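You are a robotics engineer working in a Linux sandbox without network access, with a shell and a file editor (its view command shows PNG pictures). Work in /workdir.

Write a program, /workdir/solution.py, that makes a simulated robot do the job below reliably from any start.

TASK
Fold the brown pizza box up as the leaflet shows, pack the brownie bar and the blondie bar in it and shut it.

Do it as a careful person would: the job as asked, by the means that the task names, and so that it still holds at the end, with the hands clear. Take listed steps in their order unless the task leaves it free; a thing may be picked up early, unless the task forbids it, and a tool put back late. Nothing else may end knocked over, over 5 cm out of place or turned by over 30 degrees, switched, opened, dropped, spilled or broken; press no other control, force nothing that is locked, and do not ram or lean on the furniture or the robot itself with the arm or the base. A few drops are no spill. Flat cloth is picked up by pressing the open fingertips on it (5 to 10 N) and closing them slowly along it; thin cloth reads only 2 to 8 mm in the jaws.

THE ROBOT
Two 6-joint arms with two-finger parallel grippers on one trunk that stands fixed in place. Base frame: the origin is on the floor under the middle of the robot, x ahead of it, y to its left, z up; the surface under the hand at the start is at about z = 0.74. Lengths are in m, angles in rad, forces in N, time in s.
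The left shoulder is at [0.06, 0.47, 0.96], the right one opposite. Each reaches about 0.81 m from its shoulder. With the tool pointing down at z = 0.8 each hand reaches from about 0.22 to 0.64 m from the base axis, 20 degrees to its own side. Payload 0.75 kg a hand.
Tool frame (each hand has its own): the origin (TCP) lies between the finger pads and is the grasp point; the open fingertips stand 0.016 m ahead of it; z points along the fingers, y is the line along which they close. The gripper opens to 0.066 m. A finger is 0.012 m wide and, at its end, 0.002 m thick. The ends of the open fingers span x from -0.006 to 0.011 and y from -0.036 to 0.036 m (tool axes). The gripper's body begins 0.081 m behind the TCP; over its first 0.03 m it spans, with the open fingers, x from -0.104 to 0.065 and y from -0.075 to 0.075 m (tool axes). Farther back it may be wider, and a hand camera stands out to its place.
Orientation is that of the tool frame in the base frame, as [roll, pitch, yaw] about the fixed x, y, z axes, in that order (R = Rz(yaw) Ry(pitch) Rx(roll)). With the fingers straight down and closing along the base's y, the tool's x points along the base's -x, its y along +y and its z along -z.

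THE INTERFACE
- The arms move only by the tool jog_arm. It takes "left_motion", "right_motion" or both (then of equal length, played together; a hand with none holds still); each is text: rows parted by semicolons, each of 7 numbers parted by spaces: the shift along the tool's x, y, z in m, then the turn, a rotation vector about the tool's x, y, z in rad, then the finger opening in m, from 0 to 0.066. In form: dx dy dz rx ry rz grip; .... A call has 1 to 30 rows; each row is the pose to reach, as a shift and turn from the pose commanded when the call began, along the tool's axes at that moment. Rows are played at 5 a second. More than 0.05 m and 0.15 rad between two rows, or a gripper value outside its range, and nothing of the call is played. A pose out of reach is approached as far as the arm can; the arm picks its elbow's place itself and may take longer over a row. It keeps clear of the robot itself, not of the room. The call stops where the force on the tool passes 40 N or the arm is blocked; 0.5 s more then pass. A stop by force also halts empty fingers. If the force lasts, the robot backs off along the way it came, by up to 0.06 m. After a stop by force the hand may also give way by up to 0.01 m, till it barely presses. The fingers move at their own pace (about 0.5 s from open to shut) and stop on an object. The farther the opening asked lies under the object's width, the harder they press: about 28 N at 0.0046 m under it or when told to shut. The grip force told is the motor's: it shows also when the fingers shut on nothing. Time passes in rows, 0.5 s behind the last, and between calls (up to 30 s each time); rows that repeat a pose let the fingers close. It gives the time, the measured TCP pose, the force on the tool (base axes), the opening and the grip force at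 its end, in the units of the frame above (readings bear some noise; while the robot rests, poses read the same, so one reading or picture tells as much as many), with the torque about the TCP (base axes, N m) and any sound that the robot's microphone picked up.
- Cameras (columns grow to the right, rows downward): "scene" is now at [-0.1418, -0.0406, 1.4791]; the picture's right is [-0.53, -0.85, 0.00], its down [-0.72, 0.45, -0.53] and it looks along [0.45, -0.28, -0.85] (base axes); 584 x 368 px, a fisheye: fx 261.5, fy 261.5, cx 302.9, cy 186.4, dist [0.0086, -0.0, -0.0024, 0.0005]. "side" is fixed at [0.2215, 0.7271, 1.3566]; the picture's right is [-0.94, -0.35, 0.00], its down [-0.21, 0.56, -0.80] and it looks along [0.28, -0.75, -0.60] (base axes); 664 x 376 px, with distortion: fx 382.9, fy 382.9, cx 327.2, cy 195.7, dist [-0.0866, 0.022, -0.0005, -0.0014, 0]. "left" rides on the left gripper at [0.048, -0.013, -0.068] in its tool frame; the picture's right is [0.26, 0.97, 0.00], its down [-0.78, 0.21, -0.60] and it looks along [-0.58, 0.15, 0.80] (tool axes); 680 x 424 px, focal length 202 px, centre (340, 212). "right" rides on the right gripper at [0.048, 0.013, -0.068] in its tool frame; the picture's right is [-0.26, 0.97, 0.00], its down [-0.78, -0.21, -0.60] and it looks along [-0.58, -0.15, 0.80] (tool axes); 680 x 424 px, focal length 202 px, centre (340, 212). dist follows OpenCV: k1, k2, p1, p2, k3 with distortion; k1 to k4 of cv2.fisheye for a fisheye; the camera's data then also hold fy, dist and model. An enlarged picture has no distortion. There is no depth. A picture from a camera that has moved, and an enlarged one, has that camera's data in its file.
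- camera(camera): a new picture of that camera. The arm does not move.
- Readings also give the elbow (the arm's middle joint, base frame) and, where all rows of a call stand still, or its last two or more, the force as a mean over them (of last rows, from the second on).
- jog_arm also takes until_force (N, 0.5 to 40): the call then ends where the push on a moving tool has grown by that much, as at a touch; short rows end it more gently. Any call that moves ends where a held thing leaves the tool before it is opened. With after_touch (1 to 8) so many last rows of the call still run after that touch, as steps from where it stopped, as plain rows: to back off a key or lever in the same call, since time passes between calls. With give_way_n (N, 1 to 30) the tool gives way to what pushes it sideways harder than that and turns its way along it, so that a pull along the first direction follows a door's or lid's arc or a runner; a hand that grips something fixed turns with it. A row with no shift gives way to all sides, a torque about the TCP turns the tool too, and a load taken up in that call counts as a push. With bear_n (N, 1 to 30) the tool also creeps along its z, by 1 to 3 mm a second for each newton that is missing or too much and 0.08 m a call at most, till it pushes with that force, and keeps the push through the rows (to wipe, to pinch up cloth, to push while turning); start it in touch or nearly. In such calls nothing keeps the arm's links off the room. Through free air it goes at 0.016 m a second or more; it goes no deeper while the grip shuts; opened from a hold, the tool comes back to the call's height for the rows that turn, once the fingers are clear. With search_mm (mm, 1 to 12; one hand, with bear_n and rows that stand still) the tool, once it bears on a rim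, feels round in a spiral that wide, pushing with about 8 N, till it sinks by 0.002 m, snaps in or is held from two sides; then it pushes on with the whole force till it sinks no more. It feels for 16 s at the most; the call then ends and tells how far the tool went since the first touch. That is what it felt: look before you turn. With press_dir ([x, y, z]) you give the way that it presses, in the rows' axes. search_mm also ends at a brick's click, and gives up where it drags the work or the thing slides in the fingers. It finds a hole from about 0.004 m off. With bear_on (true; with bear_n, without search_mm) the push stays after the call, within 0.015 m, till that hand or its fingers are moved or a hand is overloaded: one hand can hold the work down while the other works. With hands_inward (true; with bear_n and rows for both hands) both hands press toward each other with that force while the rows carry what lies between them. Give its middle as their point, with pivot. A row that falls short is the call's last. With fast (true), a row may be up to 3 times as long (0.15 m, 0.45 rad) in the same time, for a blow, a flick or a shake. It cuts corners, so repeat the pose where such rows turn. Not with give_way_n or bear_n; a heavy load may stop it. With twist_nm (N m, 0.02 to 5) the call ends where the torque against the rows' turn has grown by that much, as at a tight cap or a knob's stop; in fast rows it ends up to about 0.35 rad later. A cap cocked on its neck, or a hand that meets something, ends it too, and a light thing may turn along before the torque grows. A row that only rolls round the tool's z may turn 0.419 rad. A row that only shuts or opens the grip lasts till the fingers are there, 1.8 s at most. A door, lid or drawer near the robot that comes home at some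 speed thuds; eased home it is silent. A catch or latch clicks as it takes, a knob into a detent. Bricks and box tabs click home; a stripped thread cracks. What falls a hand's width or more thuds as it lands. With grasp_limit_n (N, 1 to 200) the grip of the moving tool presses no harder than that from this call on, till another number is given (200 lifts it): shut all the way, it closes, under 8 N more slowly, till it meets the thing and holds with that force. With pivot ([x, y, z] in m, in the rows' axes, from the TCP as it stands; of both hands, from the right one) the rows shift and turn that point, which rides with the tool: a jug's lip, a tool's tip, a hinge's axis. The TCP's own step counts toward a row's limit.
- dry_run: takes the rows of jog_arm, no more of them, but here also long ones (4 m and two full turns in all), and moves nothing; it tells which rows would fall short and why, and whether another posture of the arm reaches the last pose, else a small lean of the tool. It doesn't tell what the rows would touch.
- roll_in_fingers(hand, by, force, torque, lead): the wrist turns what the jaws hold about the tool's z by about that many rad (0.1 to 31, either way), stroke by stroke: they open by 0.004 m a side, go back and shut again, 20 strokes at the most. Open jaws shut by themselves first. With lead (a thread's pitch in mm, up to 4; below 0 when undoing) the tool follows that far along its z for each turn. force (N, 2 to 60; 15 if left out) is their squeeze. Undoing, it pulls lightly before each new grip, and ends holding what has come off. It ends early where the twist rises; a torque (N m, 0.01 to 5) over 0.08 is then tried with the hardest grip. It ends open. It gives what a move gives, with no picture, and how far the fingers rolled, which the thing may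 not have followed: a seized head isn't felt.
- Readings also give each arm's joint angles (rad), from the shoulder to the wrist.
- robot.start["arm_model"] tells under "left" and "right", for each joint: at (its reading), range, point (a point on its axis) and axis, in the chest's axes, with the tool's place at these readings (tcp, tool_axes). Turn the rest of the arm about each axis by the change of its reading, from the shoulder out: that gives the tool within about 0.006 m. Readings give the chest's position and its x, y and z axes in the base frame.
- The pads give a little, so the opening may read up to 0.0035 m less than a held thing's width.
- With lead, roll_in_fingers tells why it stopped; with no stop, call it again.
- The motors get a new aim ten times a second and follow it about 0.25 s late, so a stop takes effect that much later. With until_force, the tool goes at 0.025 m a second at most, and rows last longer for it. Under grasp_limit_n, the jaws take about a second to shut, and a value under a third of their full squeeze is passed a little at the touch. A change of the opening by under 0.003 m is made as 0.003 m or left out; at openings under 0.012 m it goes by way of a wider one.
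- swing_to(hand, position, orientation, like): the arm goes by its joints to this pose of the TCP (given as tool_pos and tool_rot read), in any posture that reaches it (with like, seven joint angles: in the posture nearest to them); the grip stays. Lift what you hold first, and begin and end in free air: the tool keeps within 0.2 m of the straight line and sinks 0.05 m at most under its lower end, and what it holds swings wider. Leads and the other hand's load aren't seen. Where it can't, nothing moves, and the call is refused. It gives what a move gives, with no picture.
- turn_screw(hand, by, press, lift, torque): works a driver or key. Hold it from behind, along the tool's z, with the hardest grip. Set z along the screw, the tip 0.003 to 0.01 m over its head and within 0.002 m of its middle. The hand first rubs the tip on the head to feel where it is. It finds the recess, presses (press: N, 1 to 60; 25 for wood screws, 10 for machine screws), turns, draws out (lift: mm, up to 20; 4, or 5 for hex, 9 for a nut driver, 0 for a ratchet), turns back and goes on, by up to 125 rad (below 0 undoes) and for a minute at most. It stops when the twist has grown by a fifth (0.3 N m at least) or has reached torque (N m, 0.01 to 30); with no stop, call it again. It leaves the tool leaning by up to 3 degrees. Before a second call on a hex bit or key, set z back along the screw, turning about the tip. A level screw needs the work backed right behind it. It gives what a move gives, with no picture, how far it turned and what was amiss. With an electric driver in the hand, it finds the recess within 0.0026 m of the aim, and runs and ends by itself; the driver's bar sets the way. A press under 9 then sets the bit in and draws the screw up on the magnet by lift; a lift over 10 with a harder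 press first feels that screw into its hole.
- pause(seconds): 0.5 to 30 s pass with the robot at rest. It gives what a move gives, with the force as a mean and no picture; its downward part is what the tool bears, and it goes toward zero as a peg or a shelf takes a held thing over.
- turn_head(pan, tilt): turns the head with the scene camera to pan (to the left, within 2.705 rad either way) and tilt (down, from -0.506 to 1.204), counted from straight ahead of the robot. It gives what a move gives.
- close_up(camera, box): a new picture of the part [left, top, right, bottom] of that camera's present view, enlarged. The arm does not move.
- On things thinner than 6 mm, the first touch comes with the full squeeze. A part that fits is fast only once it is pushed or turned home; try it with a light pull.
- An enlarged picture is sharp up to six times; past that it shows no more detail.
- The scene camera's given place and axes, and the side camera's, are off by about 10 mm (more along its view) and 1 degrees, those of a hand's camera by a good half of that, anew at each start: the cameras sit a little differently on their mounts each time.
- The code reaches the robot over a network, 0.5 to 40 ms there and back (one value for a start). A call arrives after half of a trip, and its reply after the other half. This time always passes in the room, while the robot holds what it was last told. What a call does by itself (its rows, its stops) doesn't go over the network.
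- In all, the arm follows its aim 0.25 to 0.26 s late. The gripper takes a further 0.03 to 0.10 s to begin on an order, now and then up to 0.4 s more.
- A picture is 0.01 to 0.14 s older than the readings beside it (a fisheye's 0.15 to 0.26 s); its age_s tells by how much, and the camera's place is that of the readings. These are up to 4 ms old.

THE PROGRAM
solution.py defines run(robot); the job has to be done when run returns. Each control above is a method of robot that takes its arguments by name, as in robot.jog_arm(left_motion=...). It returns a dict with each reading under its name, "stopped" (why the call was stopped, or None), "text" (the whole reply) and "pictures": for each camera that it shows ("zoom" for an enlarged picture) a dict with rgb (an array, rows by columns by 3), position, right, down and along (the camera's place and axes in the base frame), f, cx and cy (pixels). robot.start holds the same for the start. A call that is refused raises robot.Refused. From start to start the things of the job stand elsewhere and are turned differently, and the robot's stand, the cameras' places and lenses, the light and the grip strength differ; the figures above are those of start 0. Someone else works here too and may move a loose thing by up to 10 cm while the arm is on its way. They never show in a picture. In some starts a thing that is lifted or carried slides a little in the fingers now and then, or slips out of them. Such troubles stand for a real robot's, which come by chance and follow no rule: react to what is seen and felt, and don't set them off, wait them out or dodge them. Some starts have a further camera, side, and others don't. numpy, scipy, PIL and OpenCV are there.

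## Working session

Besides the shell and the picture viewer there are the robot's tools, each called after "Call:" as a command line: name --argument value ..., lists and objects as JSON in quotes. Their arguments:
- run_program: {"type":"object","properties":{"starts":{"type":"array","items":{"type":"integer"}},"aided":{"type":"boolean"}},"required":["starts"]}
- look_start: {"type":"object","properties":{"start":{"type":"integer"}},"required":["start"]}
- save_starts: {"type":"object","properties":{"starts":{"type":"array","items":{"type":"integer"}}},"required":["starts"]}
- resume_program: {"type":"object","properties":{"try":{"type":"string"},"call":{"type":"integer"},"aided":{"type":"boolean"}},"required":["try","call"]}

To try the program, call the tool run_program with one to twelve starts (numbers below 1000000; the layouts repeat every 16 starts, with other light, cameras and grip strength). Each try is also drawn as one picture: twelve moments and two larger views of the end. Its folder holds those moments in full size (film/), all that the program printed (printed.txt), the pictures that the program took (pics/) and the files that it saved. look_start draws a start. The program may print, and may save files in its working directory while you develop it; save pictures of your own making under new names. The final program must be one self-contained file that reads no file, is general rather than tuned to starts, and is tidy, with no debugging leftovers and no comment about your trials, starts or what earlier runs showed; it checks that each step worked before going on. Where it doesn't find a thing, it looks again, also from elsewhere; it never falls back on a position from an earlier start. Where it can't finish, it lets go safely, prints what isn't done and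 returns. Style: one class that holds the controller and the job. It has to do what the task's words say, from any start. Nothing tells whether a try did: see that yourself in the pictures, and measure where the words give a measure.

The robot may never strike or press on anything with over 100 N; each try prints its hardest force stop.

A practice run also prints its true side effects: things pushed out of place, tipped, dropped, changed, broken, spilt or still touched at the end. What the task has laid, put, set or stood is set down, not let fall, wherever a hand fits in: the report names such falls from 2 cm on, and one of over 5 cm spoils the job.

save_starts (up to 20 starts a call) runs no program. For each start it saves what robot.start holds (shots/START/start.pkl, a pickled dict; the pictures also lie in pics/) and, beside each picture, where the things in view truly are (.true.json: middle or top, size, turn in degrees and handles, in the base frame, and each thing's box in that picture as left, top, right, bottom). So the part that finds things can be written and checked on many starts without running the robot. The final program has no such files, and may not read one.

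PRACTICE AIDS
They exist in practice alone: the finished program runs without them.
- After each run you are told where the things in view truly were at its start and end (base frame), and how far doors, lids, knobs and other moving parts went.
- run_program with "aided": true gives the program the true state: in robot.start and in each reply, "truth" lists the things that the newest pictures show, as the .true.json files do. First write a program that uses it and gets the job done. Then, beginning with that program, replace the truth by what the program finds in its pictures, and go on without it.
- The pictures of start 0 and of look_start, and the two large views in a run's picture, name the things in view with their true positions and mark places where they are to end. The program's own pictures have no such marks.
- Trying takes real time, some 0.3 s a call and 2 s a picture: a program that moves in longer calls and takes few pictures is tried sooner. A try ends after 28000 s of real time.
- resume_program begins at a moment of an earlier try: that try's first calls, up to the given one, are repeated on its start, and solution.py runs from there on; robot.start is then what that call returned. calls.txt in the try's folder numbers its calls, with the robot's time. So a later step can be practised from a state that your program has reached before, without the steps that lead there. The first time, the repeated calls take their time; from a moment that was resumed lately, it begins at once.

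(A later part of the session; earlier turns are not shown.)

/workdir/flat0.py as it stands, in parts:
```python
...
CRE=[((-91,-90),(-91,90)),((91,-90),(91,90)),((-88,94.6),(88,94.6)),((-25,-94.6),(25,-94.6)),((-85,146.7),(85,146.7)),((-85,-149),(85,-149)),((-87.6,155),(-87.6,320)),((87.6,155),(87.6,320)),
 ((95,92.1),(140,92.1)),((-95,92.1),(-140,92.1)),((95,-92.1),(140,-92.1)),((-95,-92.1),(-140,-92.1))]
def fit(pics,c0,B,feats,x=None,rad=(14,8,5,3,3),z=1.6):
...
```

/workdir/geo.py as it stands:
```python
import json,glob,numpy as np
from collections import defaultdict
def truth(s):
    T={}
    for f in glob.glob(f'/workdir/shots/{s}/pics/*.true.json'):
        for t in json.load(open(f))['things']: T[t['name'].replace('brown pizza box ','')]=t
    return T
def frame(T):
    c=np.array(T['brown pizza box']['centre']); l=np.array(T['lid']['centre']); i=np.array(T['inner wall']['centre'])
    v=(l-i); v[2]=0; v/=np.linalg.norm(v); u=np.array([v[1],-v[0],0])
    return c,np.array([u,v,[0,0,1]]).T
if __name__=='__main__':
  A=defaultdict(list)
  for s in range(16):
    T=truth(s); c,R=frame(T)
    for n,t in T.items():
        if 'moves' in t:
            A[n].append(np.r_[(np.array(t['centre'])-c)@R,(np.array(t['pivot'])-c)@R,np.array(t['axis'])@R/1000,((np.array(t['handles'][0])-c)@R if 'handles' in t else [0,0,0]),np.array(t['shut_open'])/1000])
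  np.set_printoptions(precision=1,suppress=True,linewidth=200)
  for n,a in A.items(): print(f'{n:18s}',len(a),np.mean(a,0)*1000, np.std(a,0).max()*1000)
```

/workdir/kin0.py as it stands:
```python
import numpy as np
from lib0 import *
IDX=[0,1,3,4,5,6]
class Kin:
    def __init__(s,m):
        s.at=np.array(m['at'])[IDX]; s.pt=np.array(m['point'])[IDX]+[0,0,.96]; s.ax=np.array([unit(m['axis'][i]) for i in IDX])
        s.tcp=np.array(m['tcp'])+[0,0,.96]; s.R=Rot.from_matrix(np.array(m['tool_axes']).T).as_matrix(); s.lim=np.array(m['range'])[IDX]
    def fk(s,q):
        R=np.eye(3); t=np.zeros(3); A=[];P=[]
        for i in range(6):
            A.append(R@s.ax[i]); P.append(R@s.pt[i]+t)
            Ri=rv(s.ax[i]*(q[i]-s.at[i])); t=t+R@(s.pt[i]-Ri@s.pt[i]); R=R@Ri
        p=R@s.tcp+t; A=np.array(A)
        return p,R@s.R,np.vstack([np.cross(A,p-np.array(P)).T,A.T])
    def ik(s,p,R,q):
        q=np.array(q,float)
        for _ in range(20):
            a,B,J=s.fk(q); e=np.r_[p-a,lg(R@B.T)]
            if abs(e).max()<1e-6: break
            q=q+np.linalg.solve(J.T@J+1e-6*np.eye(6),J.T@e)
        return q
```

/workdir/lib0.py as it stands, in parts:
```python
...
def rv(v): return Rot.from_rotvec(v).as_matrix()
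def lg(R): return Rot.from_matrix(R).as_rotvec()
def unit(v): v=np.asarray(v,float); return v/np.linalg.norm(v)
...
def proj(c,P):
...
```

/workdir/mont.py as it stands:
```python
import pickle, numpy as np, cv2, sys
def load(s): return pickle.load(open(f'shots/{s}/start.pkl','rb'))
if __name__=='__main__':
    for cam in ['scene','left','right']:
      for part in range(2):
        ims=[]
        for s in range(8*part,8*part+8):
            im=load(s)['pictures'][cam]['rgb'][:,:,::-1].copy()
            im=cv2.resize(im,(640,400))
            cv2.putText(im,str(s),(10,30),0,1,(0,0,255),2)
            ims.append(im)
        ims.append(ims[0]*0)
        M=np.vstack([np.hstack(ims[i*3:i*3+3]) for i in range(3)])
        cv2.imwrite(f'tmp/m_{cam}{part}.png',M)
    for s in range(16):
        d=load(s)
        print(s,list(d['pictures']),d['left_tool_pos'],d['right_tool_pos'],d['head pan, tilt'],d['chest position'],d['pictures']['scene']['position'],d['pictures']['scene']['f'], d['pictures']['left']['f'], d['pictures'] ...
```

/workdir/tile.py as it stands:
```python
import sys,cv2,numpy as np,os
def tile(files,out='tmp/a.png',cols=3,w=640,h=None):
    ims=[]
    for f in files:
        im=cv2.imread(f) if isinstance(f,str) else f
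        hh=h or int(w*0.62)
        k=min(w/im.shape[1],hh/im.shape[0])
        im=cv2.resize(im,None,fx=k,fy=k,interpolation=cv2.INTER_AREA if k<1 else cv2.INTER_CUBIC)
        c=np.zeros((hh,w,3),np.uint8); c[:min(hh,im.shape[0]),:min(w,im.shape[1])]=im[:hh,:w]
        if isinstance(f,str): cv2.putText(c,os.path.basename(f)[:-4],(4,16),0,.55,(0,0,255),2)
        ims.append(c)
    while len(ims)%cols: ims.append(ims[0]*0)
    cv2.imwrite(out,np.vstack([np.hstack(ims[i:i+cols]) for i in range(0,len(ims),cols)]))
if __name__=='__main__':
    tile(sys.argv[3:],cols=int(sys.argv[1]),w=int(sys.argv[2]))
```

View /workdir/tmp/a.png

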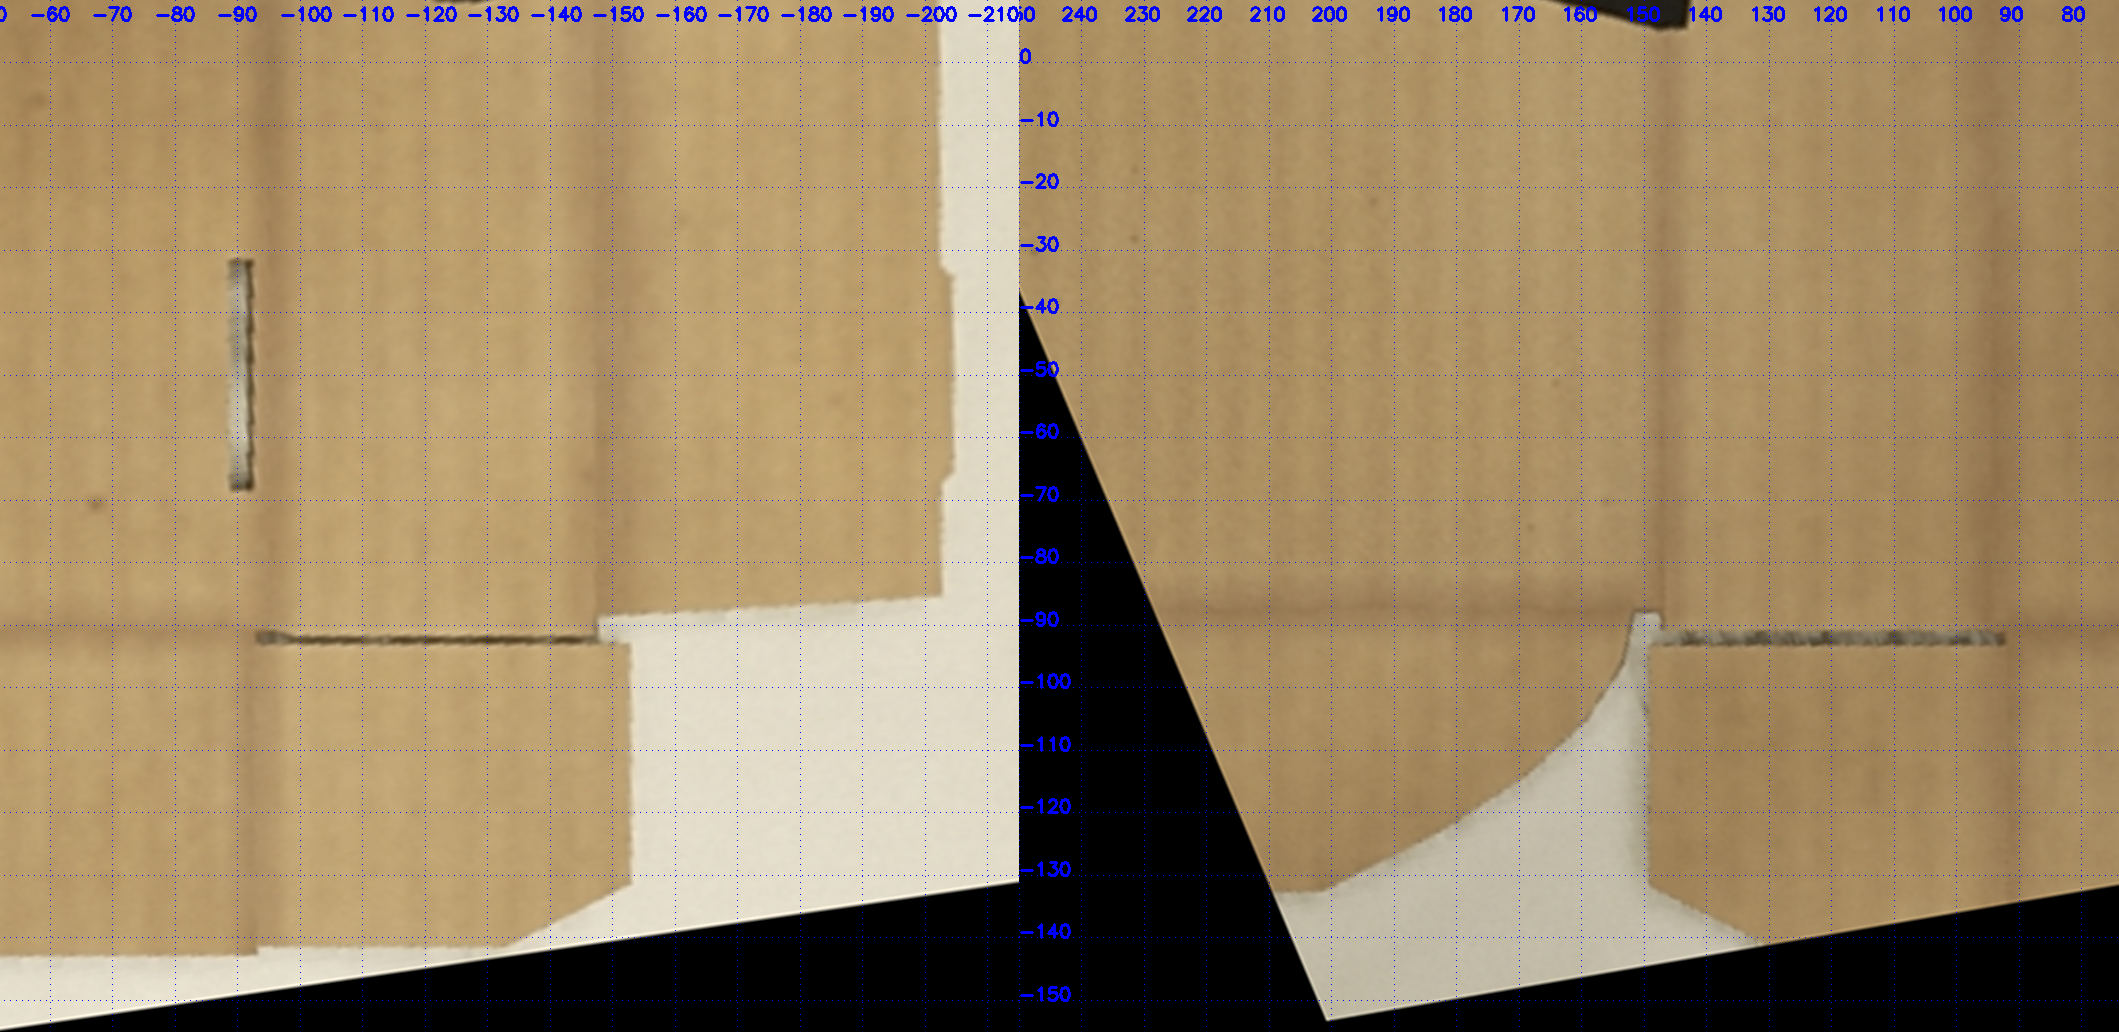

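View /workdir/tmp/b.png

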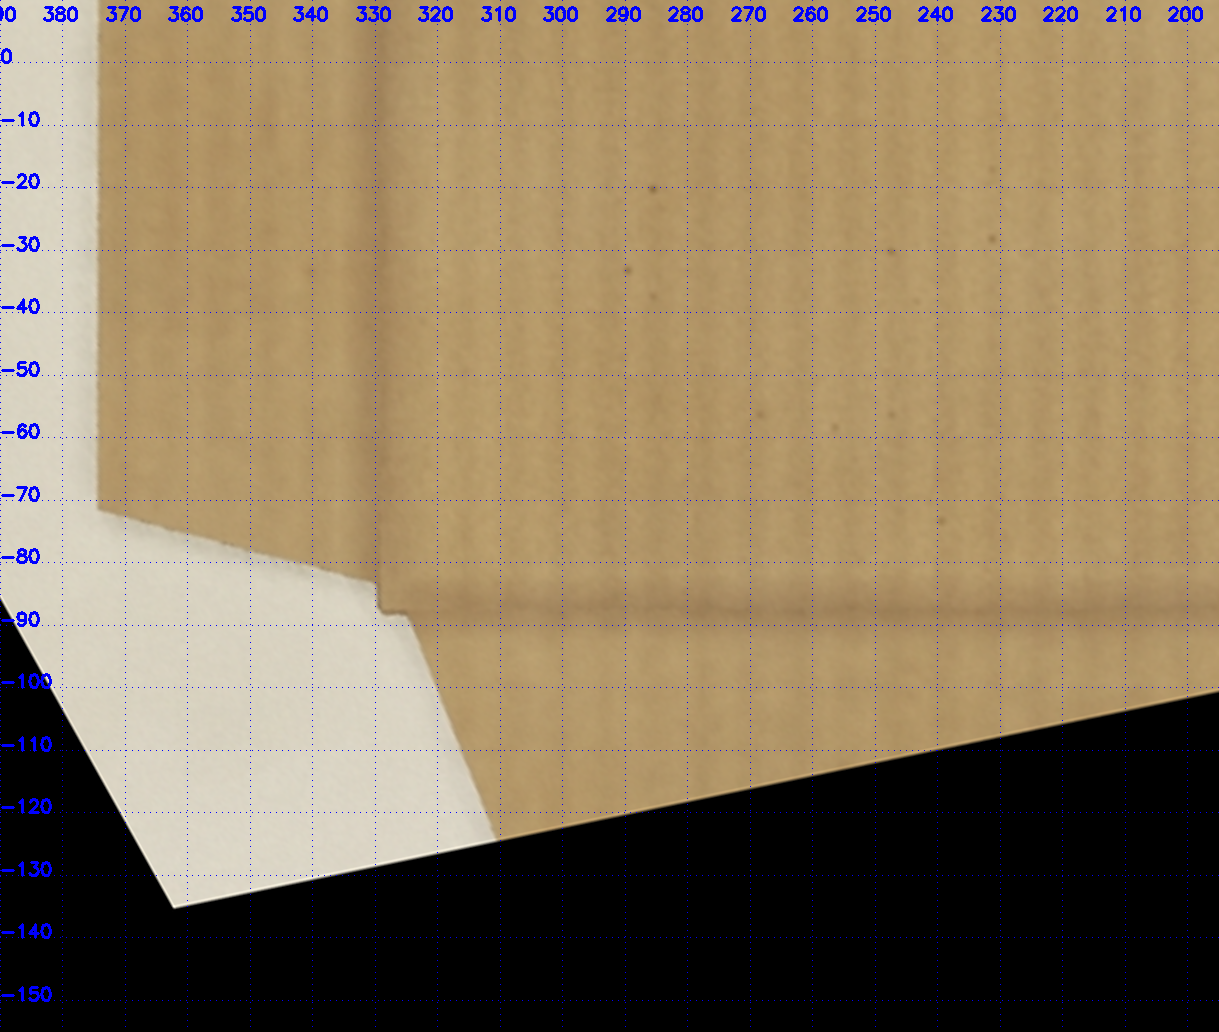

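```bash
cd /workdir
cat > t1.py <<'E'
from flat0 import *
H=[(0,-202.3),(32,-202.3),(33,-204.5),(66,-204.5),(67,-202.3),(85.5,-202.3),(88.5,-148),(93,-148),(93,-152.5),(131.5,-152.5),(141.5,-133),(141.5,-93),(143,-92.5),(143,92.5),(141.5,93),(141.5,130),(131.5,149),(93,149),(87.6,151.5),(96,153),(106,159.5),(114,168),(122,181),(132.5,201),(132.5,307.3),(87.6,325),(83.5,329.3),(71.5,374.3)]
O=H+[(-u,v) for u,v in H[::-1]]
F=[(a,b,0) for a,b in CRE]+[(b,a,1) for a,b in zip(O,O[1:]+O[:1]) if np.hypot(a[0]-b[0],a[1]-b[1])>10]
c0,B=frame(truth(8)); c0[2]=.74
np.set_printoptions(precision=1,suppress=True,linewidth=200)
out=[]
for run in('006','007'):
  L,T,M=pickle.load(open(f'runs/{run}_start8/log.pkl','rb')); x0={'left':np.array([ 0.0033,0.004,0.012,0.0085,0.028,-0.0627]),'right':np.zeros(6)}
  for e in L:
    if 'pic' not in e or e['tag'] in('zoom','grip'): continue
    h=e['h']; c=e['pic']
    x,m,n=fit([c],c0,B,F,x=x0[h].copy(),rad=(25,20,14,8,5,3,3))
    r=e['r']; p=np.array(r[h+'_tool_pos']); R=Rot.from_euler('xyz',r[h+'_tool_rot']).as_matrix()
    pt=c['position']+x[:3]+rv(x[3:])@(p-c['position'])
    out.append((run,h,e['tag'],np.array(r[h+'_joint angles'])[IDX],p,R,pt,x,m,n))
    if run=='007' or e['tag']=='big': print(h,e['tag'],'tcp',(pt-p)*1000,'tool',R.T@(pt-p)*1000,'rot',np.degrees(x[3:]),'tool',np.degrees(R.T@x[3:]),'%.2f'%m,n)
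pickle.dump(out,open('tmp/true.pkl','wb'))
E
python3 t1.py
```

```text
left big tcp [ 1.   3.9 10.2] tool [  0.5   1.6 -10.9] rot [ 0.6  2.  -3.4] tool [-1.6  2.5  2.7] 0.26 195
left big tcp [-2.7  7.5  6.9] tool [ 2.2  3.4 -9.7] rot [ 0.9  1.  -3.2] tool [-0.8  2.4  2.4] 0.22 159
left big tcp [-3.   4.6  3. ] tool [ 1.2  2.8 -5.5] rot [ 3.   1.3 -1.6] tool [-2.3  2.   1.9] 0.14 166
left big tcp [-1.5  4.   4.8] tool [-1.8  3.6 -5.1] rot [ 1.9  2.1 -2. ] tool [-1.9  1.5  2.5] 0.30 165
left big tcp [-1.   3.1 10.7] tool [  2.9  -2.  -10.6] rot [ 0.2  1.  -3.3] tool [-1.   2.3  2.4] 0.20 211
left big tcp [-2.   4.   9.2] tool [ 2.8  3.1 -9.3] rot [ 1.1  2.1 -2.9] tool [-1.2  2.4  2.6] 0.26 167
left big tcp [-3.1  3.6  8.5] tool [ 4.6  3.5 -7.8] rot [ 1.8  2.6 -2.5] tool [-1.   2.7  2.8] 0.16 222
left big tcp [-1.1  6.5 10.7] tool [  4.7  -1.6 -11.6] rot [ 0.2  0.4 -3.4] tool [-0.3  2.3  2.4] 0.19 162
left big tcp [-2.7  4.7  7.3] tool [ 2.6  3.  -8.2] rot [ 1.8  1.9 -3.2] tool [-1.3  2.7  2.9] 0.22 219
left big tcp [-2.4  3.   8.4] tool [ 2.  -0.2 -9. ] rot [ 1.1  1.3 -3.1] tool [-1.7  2.   2.3] 0.19 202
left big tcp [-6.5 10.2 -4.9] tool [9.5 8.1 3.7] rot [ 3.3  3.3 -3.5] tool [-2.   5.   2.4] 0.23 220
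left big tcp [-3.7  5.6 10. ] tool [ 7.2  0.4 -9.7] rot [ 0.5  0.8 -3.3] tool [-0.6  2.   2.8] 0.21 229
left big tcp [-3.4  6.1  7.6] tool [ 2.6  0.5 -9.9] rot [ 0.9  0.7 -3.1] tool [-0.5  2.4  2.3] 0.24 127
left big tcp [-0.8  3.9 11.8] tool [  1.7  -5.9 -10.9] rot [ 0.  -0.2 -2.9] tool [-0.4  2.   2.1] 0.12 96
right big tcp [3.1 2.7 4.6] tool [-1.7  4.7 -3.5] rot [-0.7 -2.5  1.1] tool [-0.2 -2.2 -1.7] 0.21 224
right big tcp [1.  6.6 5.4] tool [-3.   6.6 -4.7] rot [-0.5 -2.1  1.4] tool [ 0.7 -1.9 -1.6] 0.24 145
right big tcp [ 2.4 10.3  8.4] tool [-4.4 11.2 -6.1] rot [-1.1 -1.6  1. ] tool [ 0.6 -1.5 -1.4] 0.20 163
right big tcp [2.9 5.4 4.4] tool [-2.8  6.2 -3.3] rot [-0.5 -2.4  0.1] tool [ 0.4 -2.3 -0.5] 0.21 238
right big tcp [-12.4   4.4  15.3] tool [  4.7   3.7 -19.2] rot [ 0.9 -3.1  2.7] tool [-3.4 -1.5 -2. ] 0.18 76
right big tcp [-5.2 13.2  9. ] tool [ 1.4 15.8 -5.4] rot [-1.3 -0.9  1.6] tool [-0.3 -0.2 -2.2] 0.20 117
right big tcp [-0.6 10.6  5.7] tool [-4.9  9.6 -5.4] rot [-1.2 -2.5  0.7] tool [ 2.  -1.8 -1. ] 0.26 165
right big tcp [-7.   7.2  7.2] tool [ 0.1 11.2 -5.3] rot [-0.8 -2.   1.6] tool [ 0.4 -1.  -2.5] 0.13 187
right big tcp [ 3.2 13.7  9.3] tool [ -7.   11.3 -10.4] rot [-1.6 -1.3  0.9] tool [ 1.3 -1.4 -1.1] 0.20 102
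right big tcp [-8.3 11.1  6.4] tool [-3.2 12.6 -8.1] rot [-0.8 -2.4  1.4] tool [ 1.1 -1.8 -1.9] 0.20 133
right big tcp [4.2 7.9 4.4] tool [-4.2  8.2 -3.8] rot [-1.2 -2.3  0.9] tool [ 1.2 -2.2 -1.1] 0.25 177
right big tcp [-1.8 -1.1  4.5] tool [ 0.9  2.4 -4.2] rot [-1.4 -1.9  1.3] tool [ 1.  -0.5 -2.5] 0.15 279
right big tcp [ 4.7 10.  12.6] tool [-10.1  10.9  -7.8] rot [-1.4  0.3  1.4] tool [ 0.6  0.6 -1.8] 0.20 125
right big tcp [0.8 6.9 4.8] tool [-4.4  6.1 -3.9] rot [-0.6 -2.1  0.1] tool [ 1.4 -1.6 -0.4] 0.22 207
right swing tcp [1.8 3.4 4.9] tool [-1.8  5.  -3.2] rot [-1.  -2.   1.3] tool [ 1.  -1.4 -1.9] 0.22 181
right (0, 0.04) tcp [2.1 3.7 4.5] tool [-2.2  5.1 -2.7] rot [-0.9 -2.   1.1] tool [ 1.  -1.4 -1.8] 0.25 200
right (0, -0.04) tcp [1.9 2.8 4.4] tool [-1.7  4.3 -3. ] rot [-0.9 -2.1  1.3] tool [ 0.8 -1.5 -2. ] 0.21 188
right (1, 0.04) tcp [2.1 3.5 4.6] tool [-2.   5.  -3.2] rot [-1.  -2.   1.3] tool [ 1.  -1.5 -1.9] 0.31 168
right (1, -0.04) tcp [1.7 2.9 4.5] tool [-1.7  4.5 -3. ] rot [-0.9 -2.1  1.2] tool [ 0.9 -1.4 -1.9] 0.28 196
right (2, 0.04) tcp [2.2 3.7 5.1] tool [-2.1  5.3 -3.5] rot [-1.  -2.   1.3] tool [ 1.  -1.4 -1.9] 0.22 185
right (2, -0.04) tcp [1.7 2.9 4.6] tool [-1.7  4.5 -3.1] rot [-0.9 -2.1  1.2] tool [ 0.9 -1.4 -1.9] 0.24 196
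right (3, 0.04) tcp [2.4 2.7 4.1] tool [-2.   4.3 -2.7] rot [-1.1 -2.1  1.2] tool [ 1.1 -1.4 -1.9] 0.25 200
right (3, -0.04) tcp [1.6 3.9 5. ] tool [-1.9  5.3 -3.3] rot [-0.9 -2.   1.3] tool [ 0.9 -1.4 -1.9] 0.30 174
right (4, 0.04) tcp [3.  3.8 4.7] tool [-2.8  5.2 -3.4] rot [-1.  -2.1  1.2] tool [ 1.1 -1.6 -1.7] 0.26 193
right (4, -0.04) tcp [0.8 2.3 4.4] tool [-0.9  3.9 -3. ] rot [-0.9 -2.   1.2] tool [ 0.8 -1.3 -2. ] 0.18 181
right (5, 0.04) tcp [2.2 2.4 4. ] tool [-1.9  3.9 -2.9] rot [-0.8 -2.1  1.2] tool [ 0.7 -1.6 -1.9] 0.24 190
right (5, -0.04) tcp [1.6 3.3 4.3] tool [-1.9  4.5 -2.8] rot [-0.9 -2.   1.3] tool [ 1.  -1.3 -1.9] 0.27 197
right swing tcp [-5.3  8.3  4.7] tool [-6.2  6.5 -6.1] rot [-0.3 -1.3  1.9] tool [ 1.2 -0.7 -1.9] 0.16 230
right (0, 0.04) tcp [-5.5  7.7  5.2] tool [-6.   6.1 -6.6] rot [-0.4 -1.4  2.1] tool [ 1.3 -0.7 -2.1] 0.14 263
right (0, -0.04) tcp [-5.3  8.5  5.4] tool [-6.2  6.5 -7. ] rot [-0.5 -1.3  2. ] tool [ 1.2 -0.6 -2. ] 0.15 191
right (1, 0.04) tcp [-5.3  8.1  5.2] tool [-6.1  6.2 -6.8] rot [-0.4 -1.4  2.1] tool [ 1.3 -0.7 -2. ] 0.17 231
right (1, -0.04) tcp [-5.8  8.1  4.8] tool [-6.1  6.8 -6.3] rot [-0.4 -1.4  2.1] tool [ 1.2 -0.7 -2.1] 0.14 217
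right (2, 0.04) tcp [-5.1  8.5  5.1] tool [-6.5  6.2 -6.7] rot [-0.3 -1.4  2.1] tool [ 1.3 -0.8 -2. ] 0.17 236
right (2, -0.04) tcp [-5.1  8.2  5.2] tool [-6.4  6.1 -6.4] rot [-0.4 -1.4  2. ] tool [ 1.2 -0.7 -2.1] 0.13 203
right (3, 0.04) tcp [-4.6  7.7  4.7] tool [-5.7  6.3 -5.6] rot [-0.4 -1.6  2.1] tool [ 1.4 -0.8 -2.1] 0.13 231
right (3, -0.04) tcp [-6.1  8.5  4.3] tool [-6.5  6.7 -6.4] rot [-0.4 -1.3  2.1] tool [ 1.2 -0.7 -2.1] 0.14 195
right (4, 0.04) tcp [-4.5  8.6  4.5] tool [-6.4  5.9 -6.2] rot [-0.3 -1.4  2.1] tool [ 1.4 -0.8 -1.9] 0.17 243
right (4, -0.04) tcp [-6.1  7.9  5.2] tool [-6.2  7.  -6.4] rot [-0.4 -1.4  2.1] tool [ 1.2 -0.7 -2.2] 0.16 222
right (5, 0.04) tcp [-5.   8.1  5.3] tool [-5.8  6.4 -6.7] rot [-0.4 -1.3  2.1] tool [ 1.1 -0.8 -2.1] 0.11 198
right (5, -0.04) tcp [-5.6  8.1  4.6] tool [-6.5  6.2 -6.1] rot [-0.4 -1.4  2.1] tool [ 1.3 -0.6 -2.1] 0.15 271
```

```bash
cd /workdir; cat > t2.py <<'E'
from kin0 import *
from scipy.optimize import least_squares
np.set_printoptions(precision=1,suppress=True,linewidth=200)
def fk(q,sg):
    R=rv([0,0,-sg*q[0]]); p=np.array([.06,.47*sg,.96]); A=[np.array([0,0,-sg]),R[:,1]];P=[p,p]
    R=R@rv([0,q[1],0]); p=p+R@[.06,0,.3]; A+=[R[:,1]];P+=[p]
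    R=R@rv([0,q[2]-np.pi/2,0]); p=p+R@[.3,0,0]; A+=[-sg*R[:,0]];P+=[p]
    R=R@rv([-sg*q[3],0,0]); A+=[R[:,1]];P+=[p]
    R=R@rv([0,q[4],0]); A+=[-sg*R[:,0]];P+=[p]
    R=R@rv([-sg*q[5],0,0])
    return p+R@[.1997,0,0],R@np.array([[0,0,1],[0,1,0],[-1,0,0]]),np.array(A),np.array(P)
out=pickle.load(open('tmp/true.pkl','rb'))
for h,sg in(('left',1),('right',-1)):
  D=[o for o in out if o[1]==h and o[9]>120 and (o[0]=='006' or o[2]=='swing')]
  for mode in(0,1,2):
    def res(x,full=False):
        o=[]
        for _,_,tag,q,p,R,pt,xx,m,n in D:
            a,A,ax,P=fk(q,sg)
            g=np.array([np.cross(a-A[:,2]*.1-P[i],[0,0,-1])@ax[i] for i in range(6)])
            b,Bm,_,_=fk(q+x[:6]+x[12:18]*g*(mode>0)+(mode>1)*x[18:24]*np.sin(q)+(mode>1)*x[24:30]*np.cos(q),sg)
            dR=Bm@A.T; pp=p+b-a+dR@R@x[6:9]; dR=dR@R@rv(x[9:12])@R.T
            o.append(np.r_[(pp-pt)*1000,lg(dR@rv(xx[3:]).T)*200])
        if full: return np.array(o)
        return np.r_[np.ravel(o),x[:6]/.04,x[6:9]/.005,x[9:12]/.01,x[12:18]/.1,x[18:]/.02]
    s=least_squares(res,np.zeros(30),loss='soft_l1',x_scale=.01); r=res(s.x,True)
    print(h,mode,'dq',np.degrees(s.x[:6]),'mount',s.x[6:9]*1000,np.degrees(s.x[9:12]),'flex',np.degrees(s.x[12:18]),'\n   res med',np.median(abs(r),0),'max',abs(r).max(0),len(D))
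E
python3 t2.py
```

```text
left 0 dq [-0.8 -0.1 -0.1  0.7  1.6 -3.4] mount [ 3.4 -4.1 -6.3] [-0.8  1.1  0.1] flex [0. 0. 0. 0. 0. 0.] 
   res med [0.5 0.6 0.5 0.7 0.6 0.4] max [ 4.   3.6 13.9  7.4  6.4  1. ] 27
left 1 dq [-0.8  0.  -0.1  0.7  1.6 -3.4] mount [ 3.6 -4.  -6.4] [-0.8  1.1  0.1] flex [-0.  -0.2  0.  -1.5  1.3  0. ] 
   res med [0.6 0.6 0.6 0.7 0.6 0.3] max [ 4.   3.6 14.   7.5  6.4  1. ] 27
left 2 dq [-0.5 -0.   0.8  0.3  2.  -3.2] mount [ 3.6 -3.9 -7. ] [-0.8  1.1  0.1] flex [ 0.   0.4 -1.2 -0.1  0.4 -0. ] 
   res med [0.5 0.8 0.5 0.5 0.6 0.3] max [ 3.4  3.4 13.2  6.8  5.7  0.9] 27
right 0 dq [ 0.8  0.3  0.1 -2.1 -0.8  0.2] mount [-3.4  5.7 -7.2] [ 0.3 -0.2  0. ] flex [0. 0. 0. 0. 0. 0.] 
   res med [0.6 1.  0.4 0.9 0.8 0.3] max [5.6 3.1 4.8 2.2 7.5 1.3] 25
right 1 dq [ 0.8  0.3  1.  -2.1 -0.8  0.2] mount [-3.4  5.2 -7.7] [ 0.3 -0.2  0. ] flex [-0.   0.2 -3.5  1.7  2.7  0. ] 
   res med [0.7 1.  0.4 1.  0.8 0.2] max [5.6 2.8 4.4 2.6 7.5 1.2] 25
right 2 dq [ 0.5 -0.4  0.8 -2.1 -0.8  0.3] mount [-3.7  5.  -6.8] [ 0.3 -0.3  0. ] flex [-0.   1.7 -2.8 -0.4  2.  -0. ] 
   res med [0.8 0.8 0.3 1.  0.8 0.1] max [5.2 2.8 4.1 2.6 7.5 1. ] 25
```

```bash
cd /workdir; python3 - <<'E'
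from mont import load
from tile import tile
import cv2,numpy as np
from lib0 import *
ims=[]
for h in('left','right'):
  for s in(0,1,2,3,4,5):
    d=load(s); c=d['pictures'][h]; im=c['rgb'][:,:,::-1].copy()
    im=(255*(im/255.)**.6).astype(np.uint8)
    p=np.array(d[h+'_tool_pos']); R=Rot.from_euler('xyz',d[h+'_tool_rot']).as_matrix()
    for y in(-.033,.033):
        for x in(-.006,.006):
            X,Y=proj(c,p+R@[x,y,.016]); cv2.circle(im,(int(X),int(Y)),2,(0,0,255),-1)
    ims.append(im)
    if s<3: print(h,s,R.T@(c['position']-p),R.T@c['right'],R.T@c['along'])
tile(ims,cols=3,w=640)
E
```

```text
left 0 [ 0.0474 -0.0127 -0.0676] [ 0.2569  0.9665 -0.0019] [-0.5773  0.1551  0.8016]
left 1 [ 0.0474 -0.0123 -0.0666] [ 0.256   0.9667 -0.0007] [-0.5767  0.1532  0.8024]
left 2 [ 0.0476 -0.0128 -0.0669] [ 0.2559  0.9667 -0.0011] [-0.5757  0.1534  0.8031]
right 0 [ 0.0475  0.0123 -0.0685] [-0.256   0.9666 -0.0008] [-0.5772 -0.1521  0.8022]
right 1 [ 0.047  0.012 -0.069] [-0.2559  0.9667 -0.0017] [-0.5759 -0.151   0.8034]
right 2 [ 0.0482  0.0125 -0.0685] [-0.2561  0.9667  0.0003] [-0.5759 -0.1528  0.8031]
```

View /workdir/tmp/a.png

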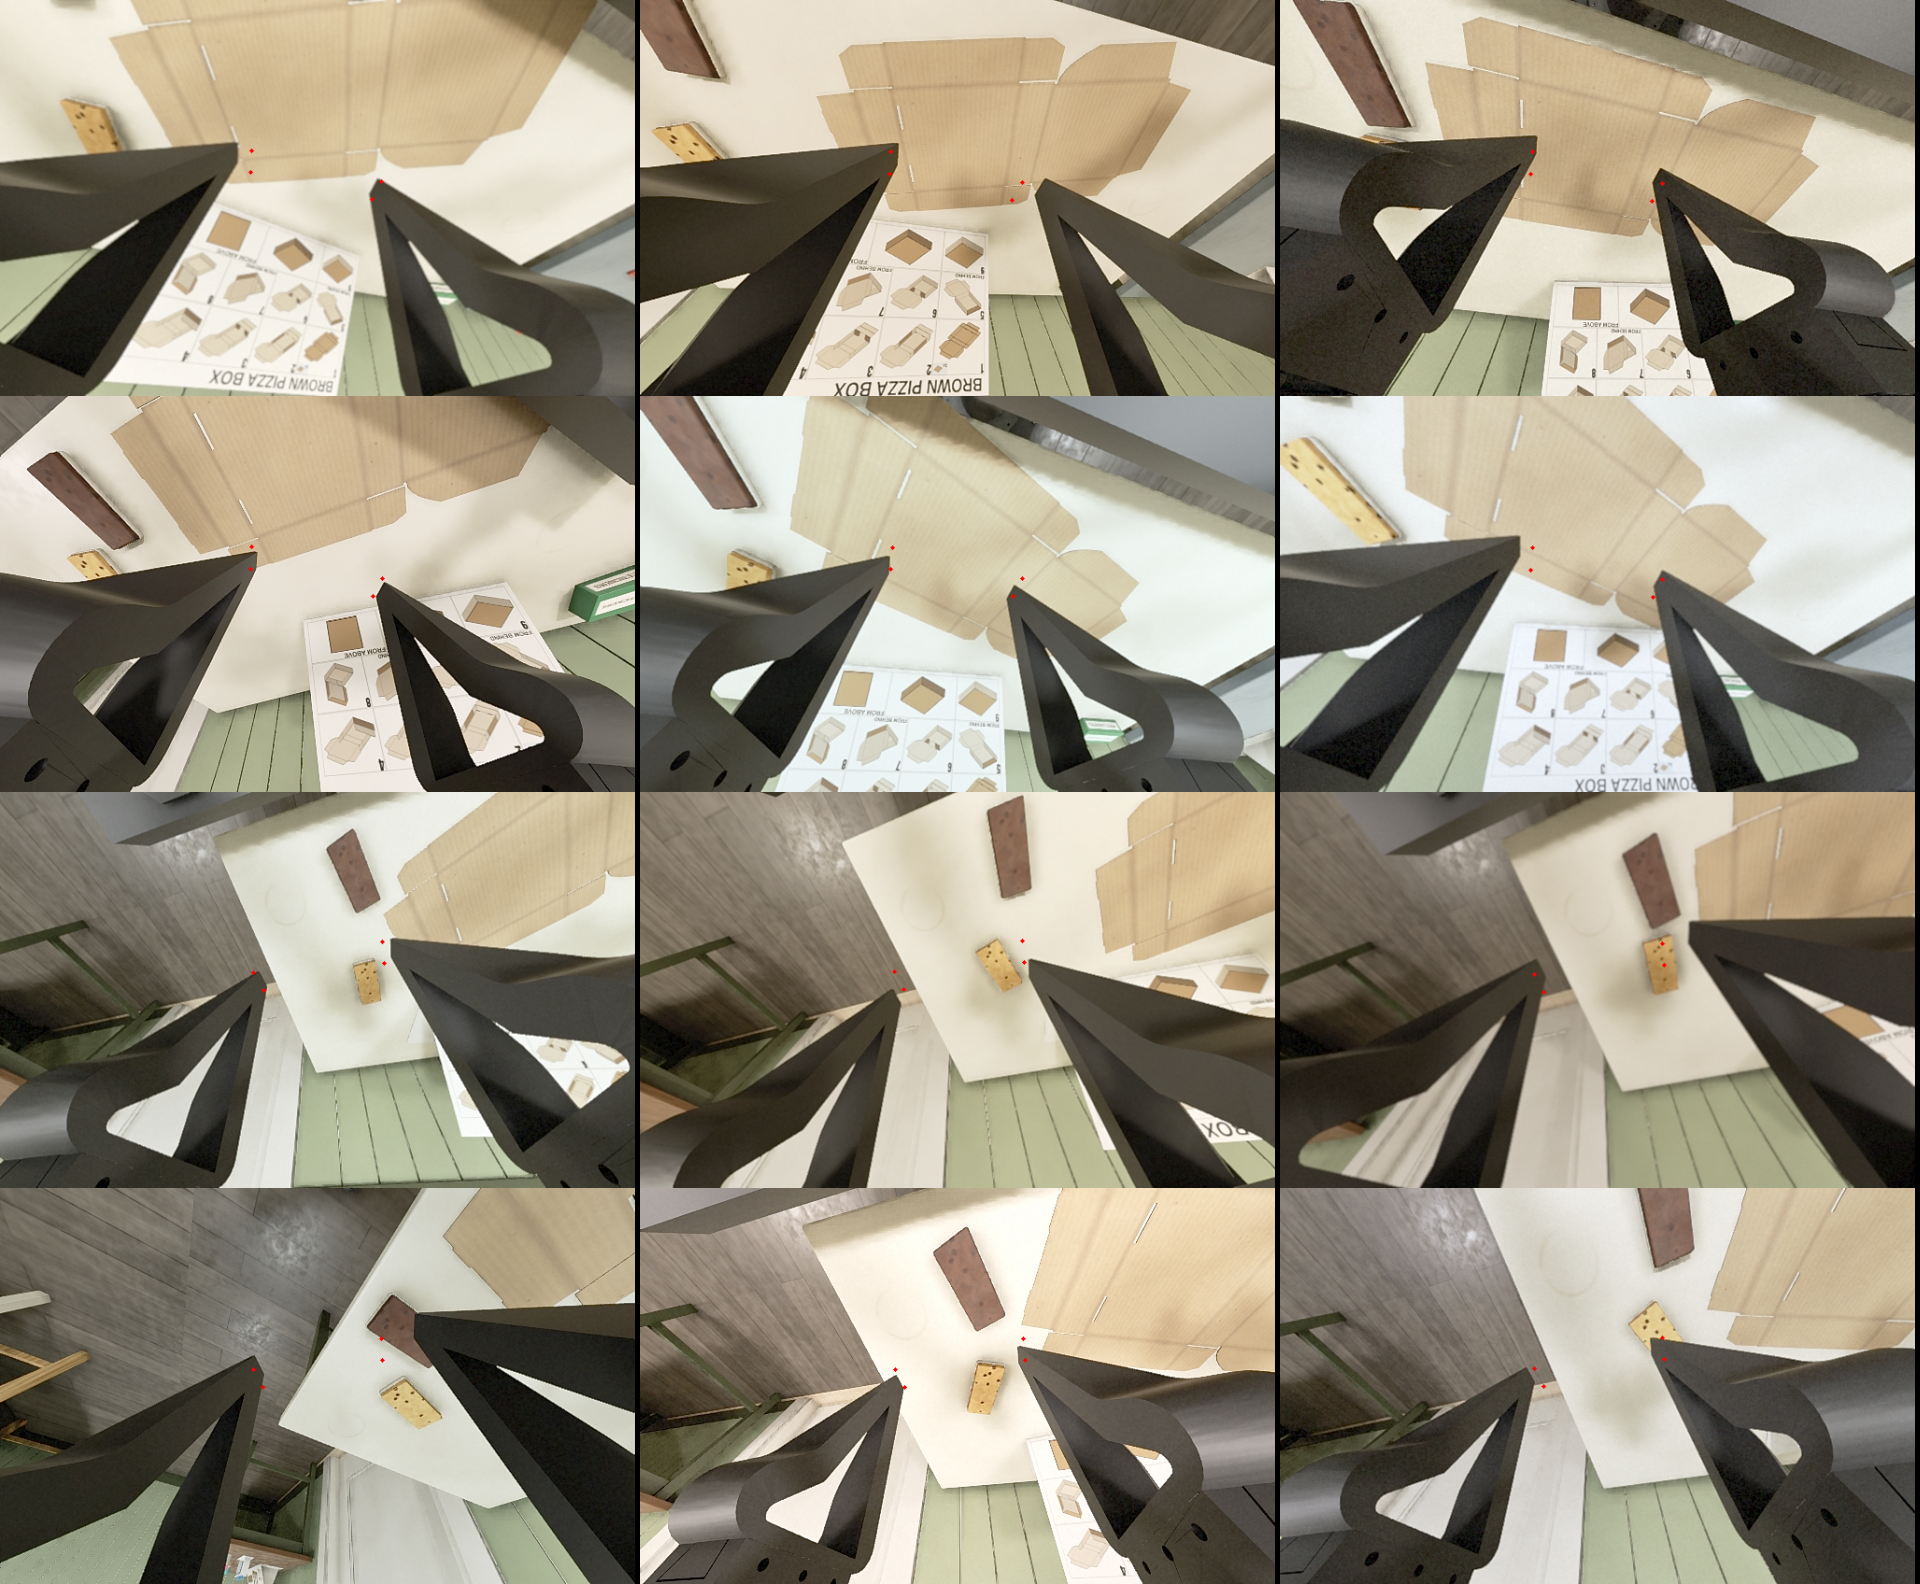

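```bash
cd /workdir; cat > fing.py <<'E'
from lib0 import *
import cv2
from mont import load
from tile import tile
from scipy.optimize import least_squares
from scipy.ndimage import map_coordinates, gaussian_filter
def mount(h):
    sg=1 if h=='left' else -1
    along=unit([-.5767,.1530*sg,.8025]); right=unit([.2562*sg,.9666,0]); right=unit(right-along*(along@right))
    return np.array([.0475,-.0126*sg,-.068]),np.array([right,np.cross(along,right),along]).T
def px(P,t,M):
    d=(P-t)@M; return 202.2*d[...,:2]/d[...,2:]+[340,212]
def lines(m,g):
    xa,xb,th,ox,oy,ix,iy,y0=m; o=[]
    for s in(-1,1):
        y=g*500+y0
        A=np.array([xa,y+th,16]);B=np.array([xa,y,16]);C=np.array([xb,y,16])
        L=[(A+np.array([ox,oy,-1])*28,A+np.array([ox,oy,-1])*1.5),(B+(C-B)*.15,B+(C-B)*.85),(C+np.array([ix,iy,-1])*1.5,C+np.array([ix,iy,-1])*40)]
        for (a,b),n in zip(L,(14,8,14)):
            for t in np.linspace(0,1,n): o.append(np.r_[(a+(b-a)*t)*[1,s,1]/1000,unit(b-a)*[1,s,1],s])
    return np.array(o)
def tips(im):
    dark=(cv2.GaussianBlur(im.max(2),(0,0),1)<75).astype(np.uint8)
    dark=cv2.morphologyEx(dark,cv2.MORPH_OPEN,np.ones((3,3)))
    dark[:110]=0;dark[:,:200]=0;dark[:,480:]=0; dark[260:]=0
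    n,lab,st,_=cv2.connectedComponentsWithStats(dark); o=[]
    ks=[k for k in range(1,n) if st[k,4]>600 and st[k,1]+st[k,3]>=259]
    if len(ks)!=2: return None
    ks.sort(key=lambda k:st[k,0])
    for k,s in zip(ks,(1,-1)):
        Y,X=np.nonzero(lab==k); i=np.argmax(s*X-Y); o.append([X[i]+.5,Y[i]+.5])
    return np.array(o)
def measure(im,m,g,t,M,r):
    L=lines(m,g); a=px(L[:,:3],t,M); d=px(L[:,:3]+L[:,3:6]*1e-3,t,M)-a; d/=np.linalg.norm(d,axis=1)[:,None]
    n=np.c_[d[:,1],-d[:,0]]*-L[:,6:]
    s=np.arange(-r-3,r+3.01,.25); Q=a[:,None]+n[:,None]*s[None,:,None]
    V=map_coordinates(im[...,0].astype('f'),[Q[...,1]-.5,Q[...,0]-.5],order=1); G=gaussian_filter(V,(0,3),order=(0,1))[:,12:-12]*4
    j=G.argmax(1); ok=(G.max(1)>12)&(j>0)&(j<G.shape[1]-1)
    return a+n*s[12:-12][j][:,None],ok
def resid(m,g,t,M,Q,ok):
    L=lines(m,g); a=px(L[:,:3],t,M); d=px(L[:,:3]+L[:,3:6]*1e-3,t,M)-a; d/=np.linalg.norm(d,axis=1)[:,None]
    return (((Q-a)[:,0]*d[:,1]-(Q-a)[:,1]*d[:,0]))[ok]
if __name__=='__main__':
    m=np.array([6,-6,2,.27,.38,-.27,0,0.]); D=[]
    def add(h,ims):
        t0,M=mount(h); T=tips(ims[0][0])
        if T is None: return
        P=np.array([[.006,-.033,.016],[.006,.033,.016]])
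        s=least_squares(lambda x:(px(P,t0+x,M)-T).ravel(),np.zeros(3),x_scale=.001)
        if abs(s.fun).max()<4 and abs(s.x).max()<.02: D.append(dict(h=h,ims=ims,x=np.r_[s.x,0,0,0]))
    LL=pickle.load(open('runs/006_start8/log.pkl','rb'))[0]
    for h in('left','right'): add(h,[(e['pic']['rgb'],e['r'][h+'_grip_width']) for e in LL if e['h']==h and e['tag']=='grip' and e['r'][h+'_grip_width']>.03]+[(e['pic']['rgb'],.066) for e in LL if e['h']==h and e['tag']=='big'][:3])
    print(len(D),[round(g,4) for _,g in D[0]['ims']])
    for s in range(16):
        for h in('left','right'): add(h,[(load(s)['pictures'][h]['rgb'],.066)])
    print(len(D))
    def cam(d,x): t0,M=mount(d['h']); return t0+x[:3],rv(x[3:])@M
    for r in(12,8,5,3,2):
        for d in D: d['obs']=[measure(im,m,g,*cam(d,d['x']),r) for im,g in d['ims']]
        def res(z):
            mm=z[:8]; o=[[(mm[0]-mm[1]-12)*0,(mm[2]-2)*10,mm[7]*3,mm[6]*300]]
            for i,d in enumerate(D):
                x=z[8+6*i:14+6*i]
                for (im,g),ob in zip(d['ims'],d['obs']): o.append(resid(mm,g,*cam(d,x),*ob))
                o.append(np.r_[x[:3]/.005,x[3:]/.008]*.3)
            return np.concatenate(o)
        s=least_squares(res,np.r_[m,np.ravel([d['x'] for d in D])],loss='soft_l1',f_scale=.5,x_scale='jac',max_nfev=6); m=s.x[:8]
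        for i,d in enumerate(D): d['x']=s.x[8+6*i:14+6*i]
        print(m,np.median(abs(s.fun)),flush=True)
    X=np.array([d['x'] for d in D]); print(X[:2]*1000,X.mean(0)*1000,X.std(0)*1000)
    ims=[]
    for d in D[:6]:
        im=cv2.resize(d['ims'][0][0][100:300,180:520,::-1],None,fx=2,fy=2)
        for p in px(lines(m,.066)[:,:3],*cam(d,d['x'])): cv2.circle(im,(int((p[0]-180)*2),int((p[1]-100)*2)),1,(0,0,255),-1)
        ims.append(im)
    tile(ims,cols=3,w=600)
E
time python3 fing.py
```

```text
2 [0.066, 0.055, 0.044, 0.033, 0.033, 0.066, 0.066, 0.066, 0.066]
31
[ 5.9625 -5.3441  1.9149  0.2598  0.343  -0.1173  0.0056 -0.0363] 0.707833321686193
[ 5.7717 -4.0448  1.5375  0.2366  0.342  -0.3012  0.0715 -0.0999] 0.23582655716007578
[ 5.7651 -4.053   1.5263  0.2368  0.3433 -0.3009  0.0718 -0.1118] 0.18692332296850678
[ 6.1708 -3.2668  2.8919  0.2062  0.4354 -0.3776  0.1101  0.0398] 0.12753013472686048
[ 6.1711 -3.2632  2.8825  0.2062  0.4352 -0.3774  0.1101  0.0391] 0.03514865666928271
[[  2.4518  -6.092   -6.8878 -18.1885  11.3442  -6.6625]
 [ -4.5669   3.773   -6.8605  -4.8171  -7.9663  -3.011 ]] [-0.0442  0.1097 -1.2416 -3.9749 -2.0377 -2.469 ] [ 4.3567  4.0502  5.1559  9.5363 10.2586  5.4146]
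real	2m12.181s
user	2m15.656s
sys	0m0.252s
```

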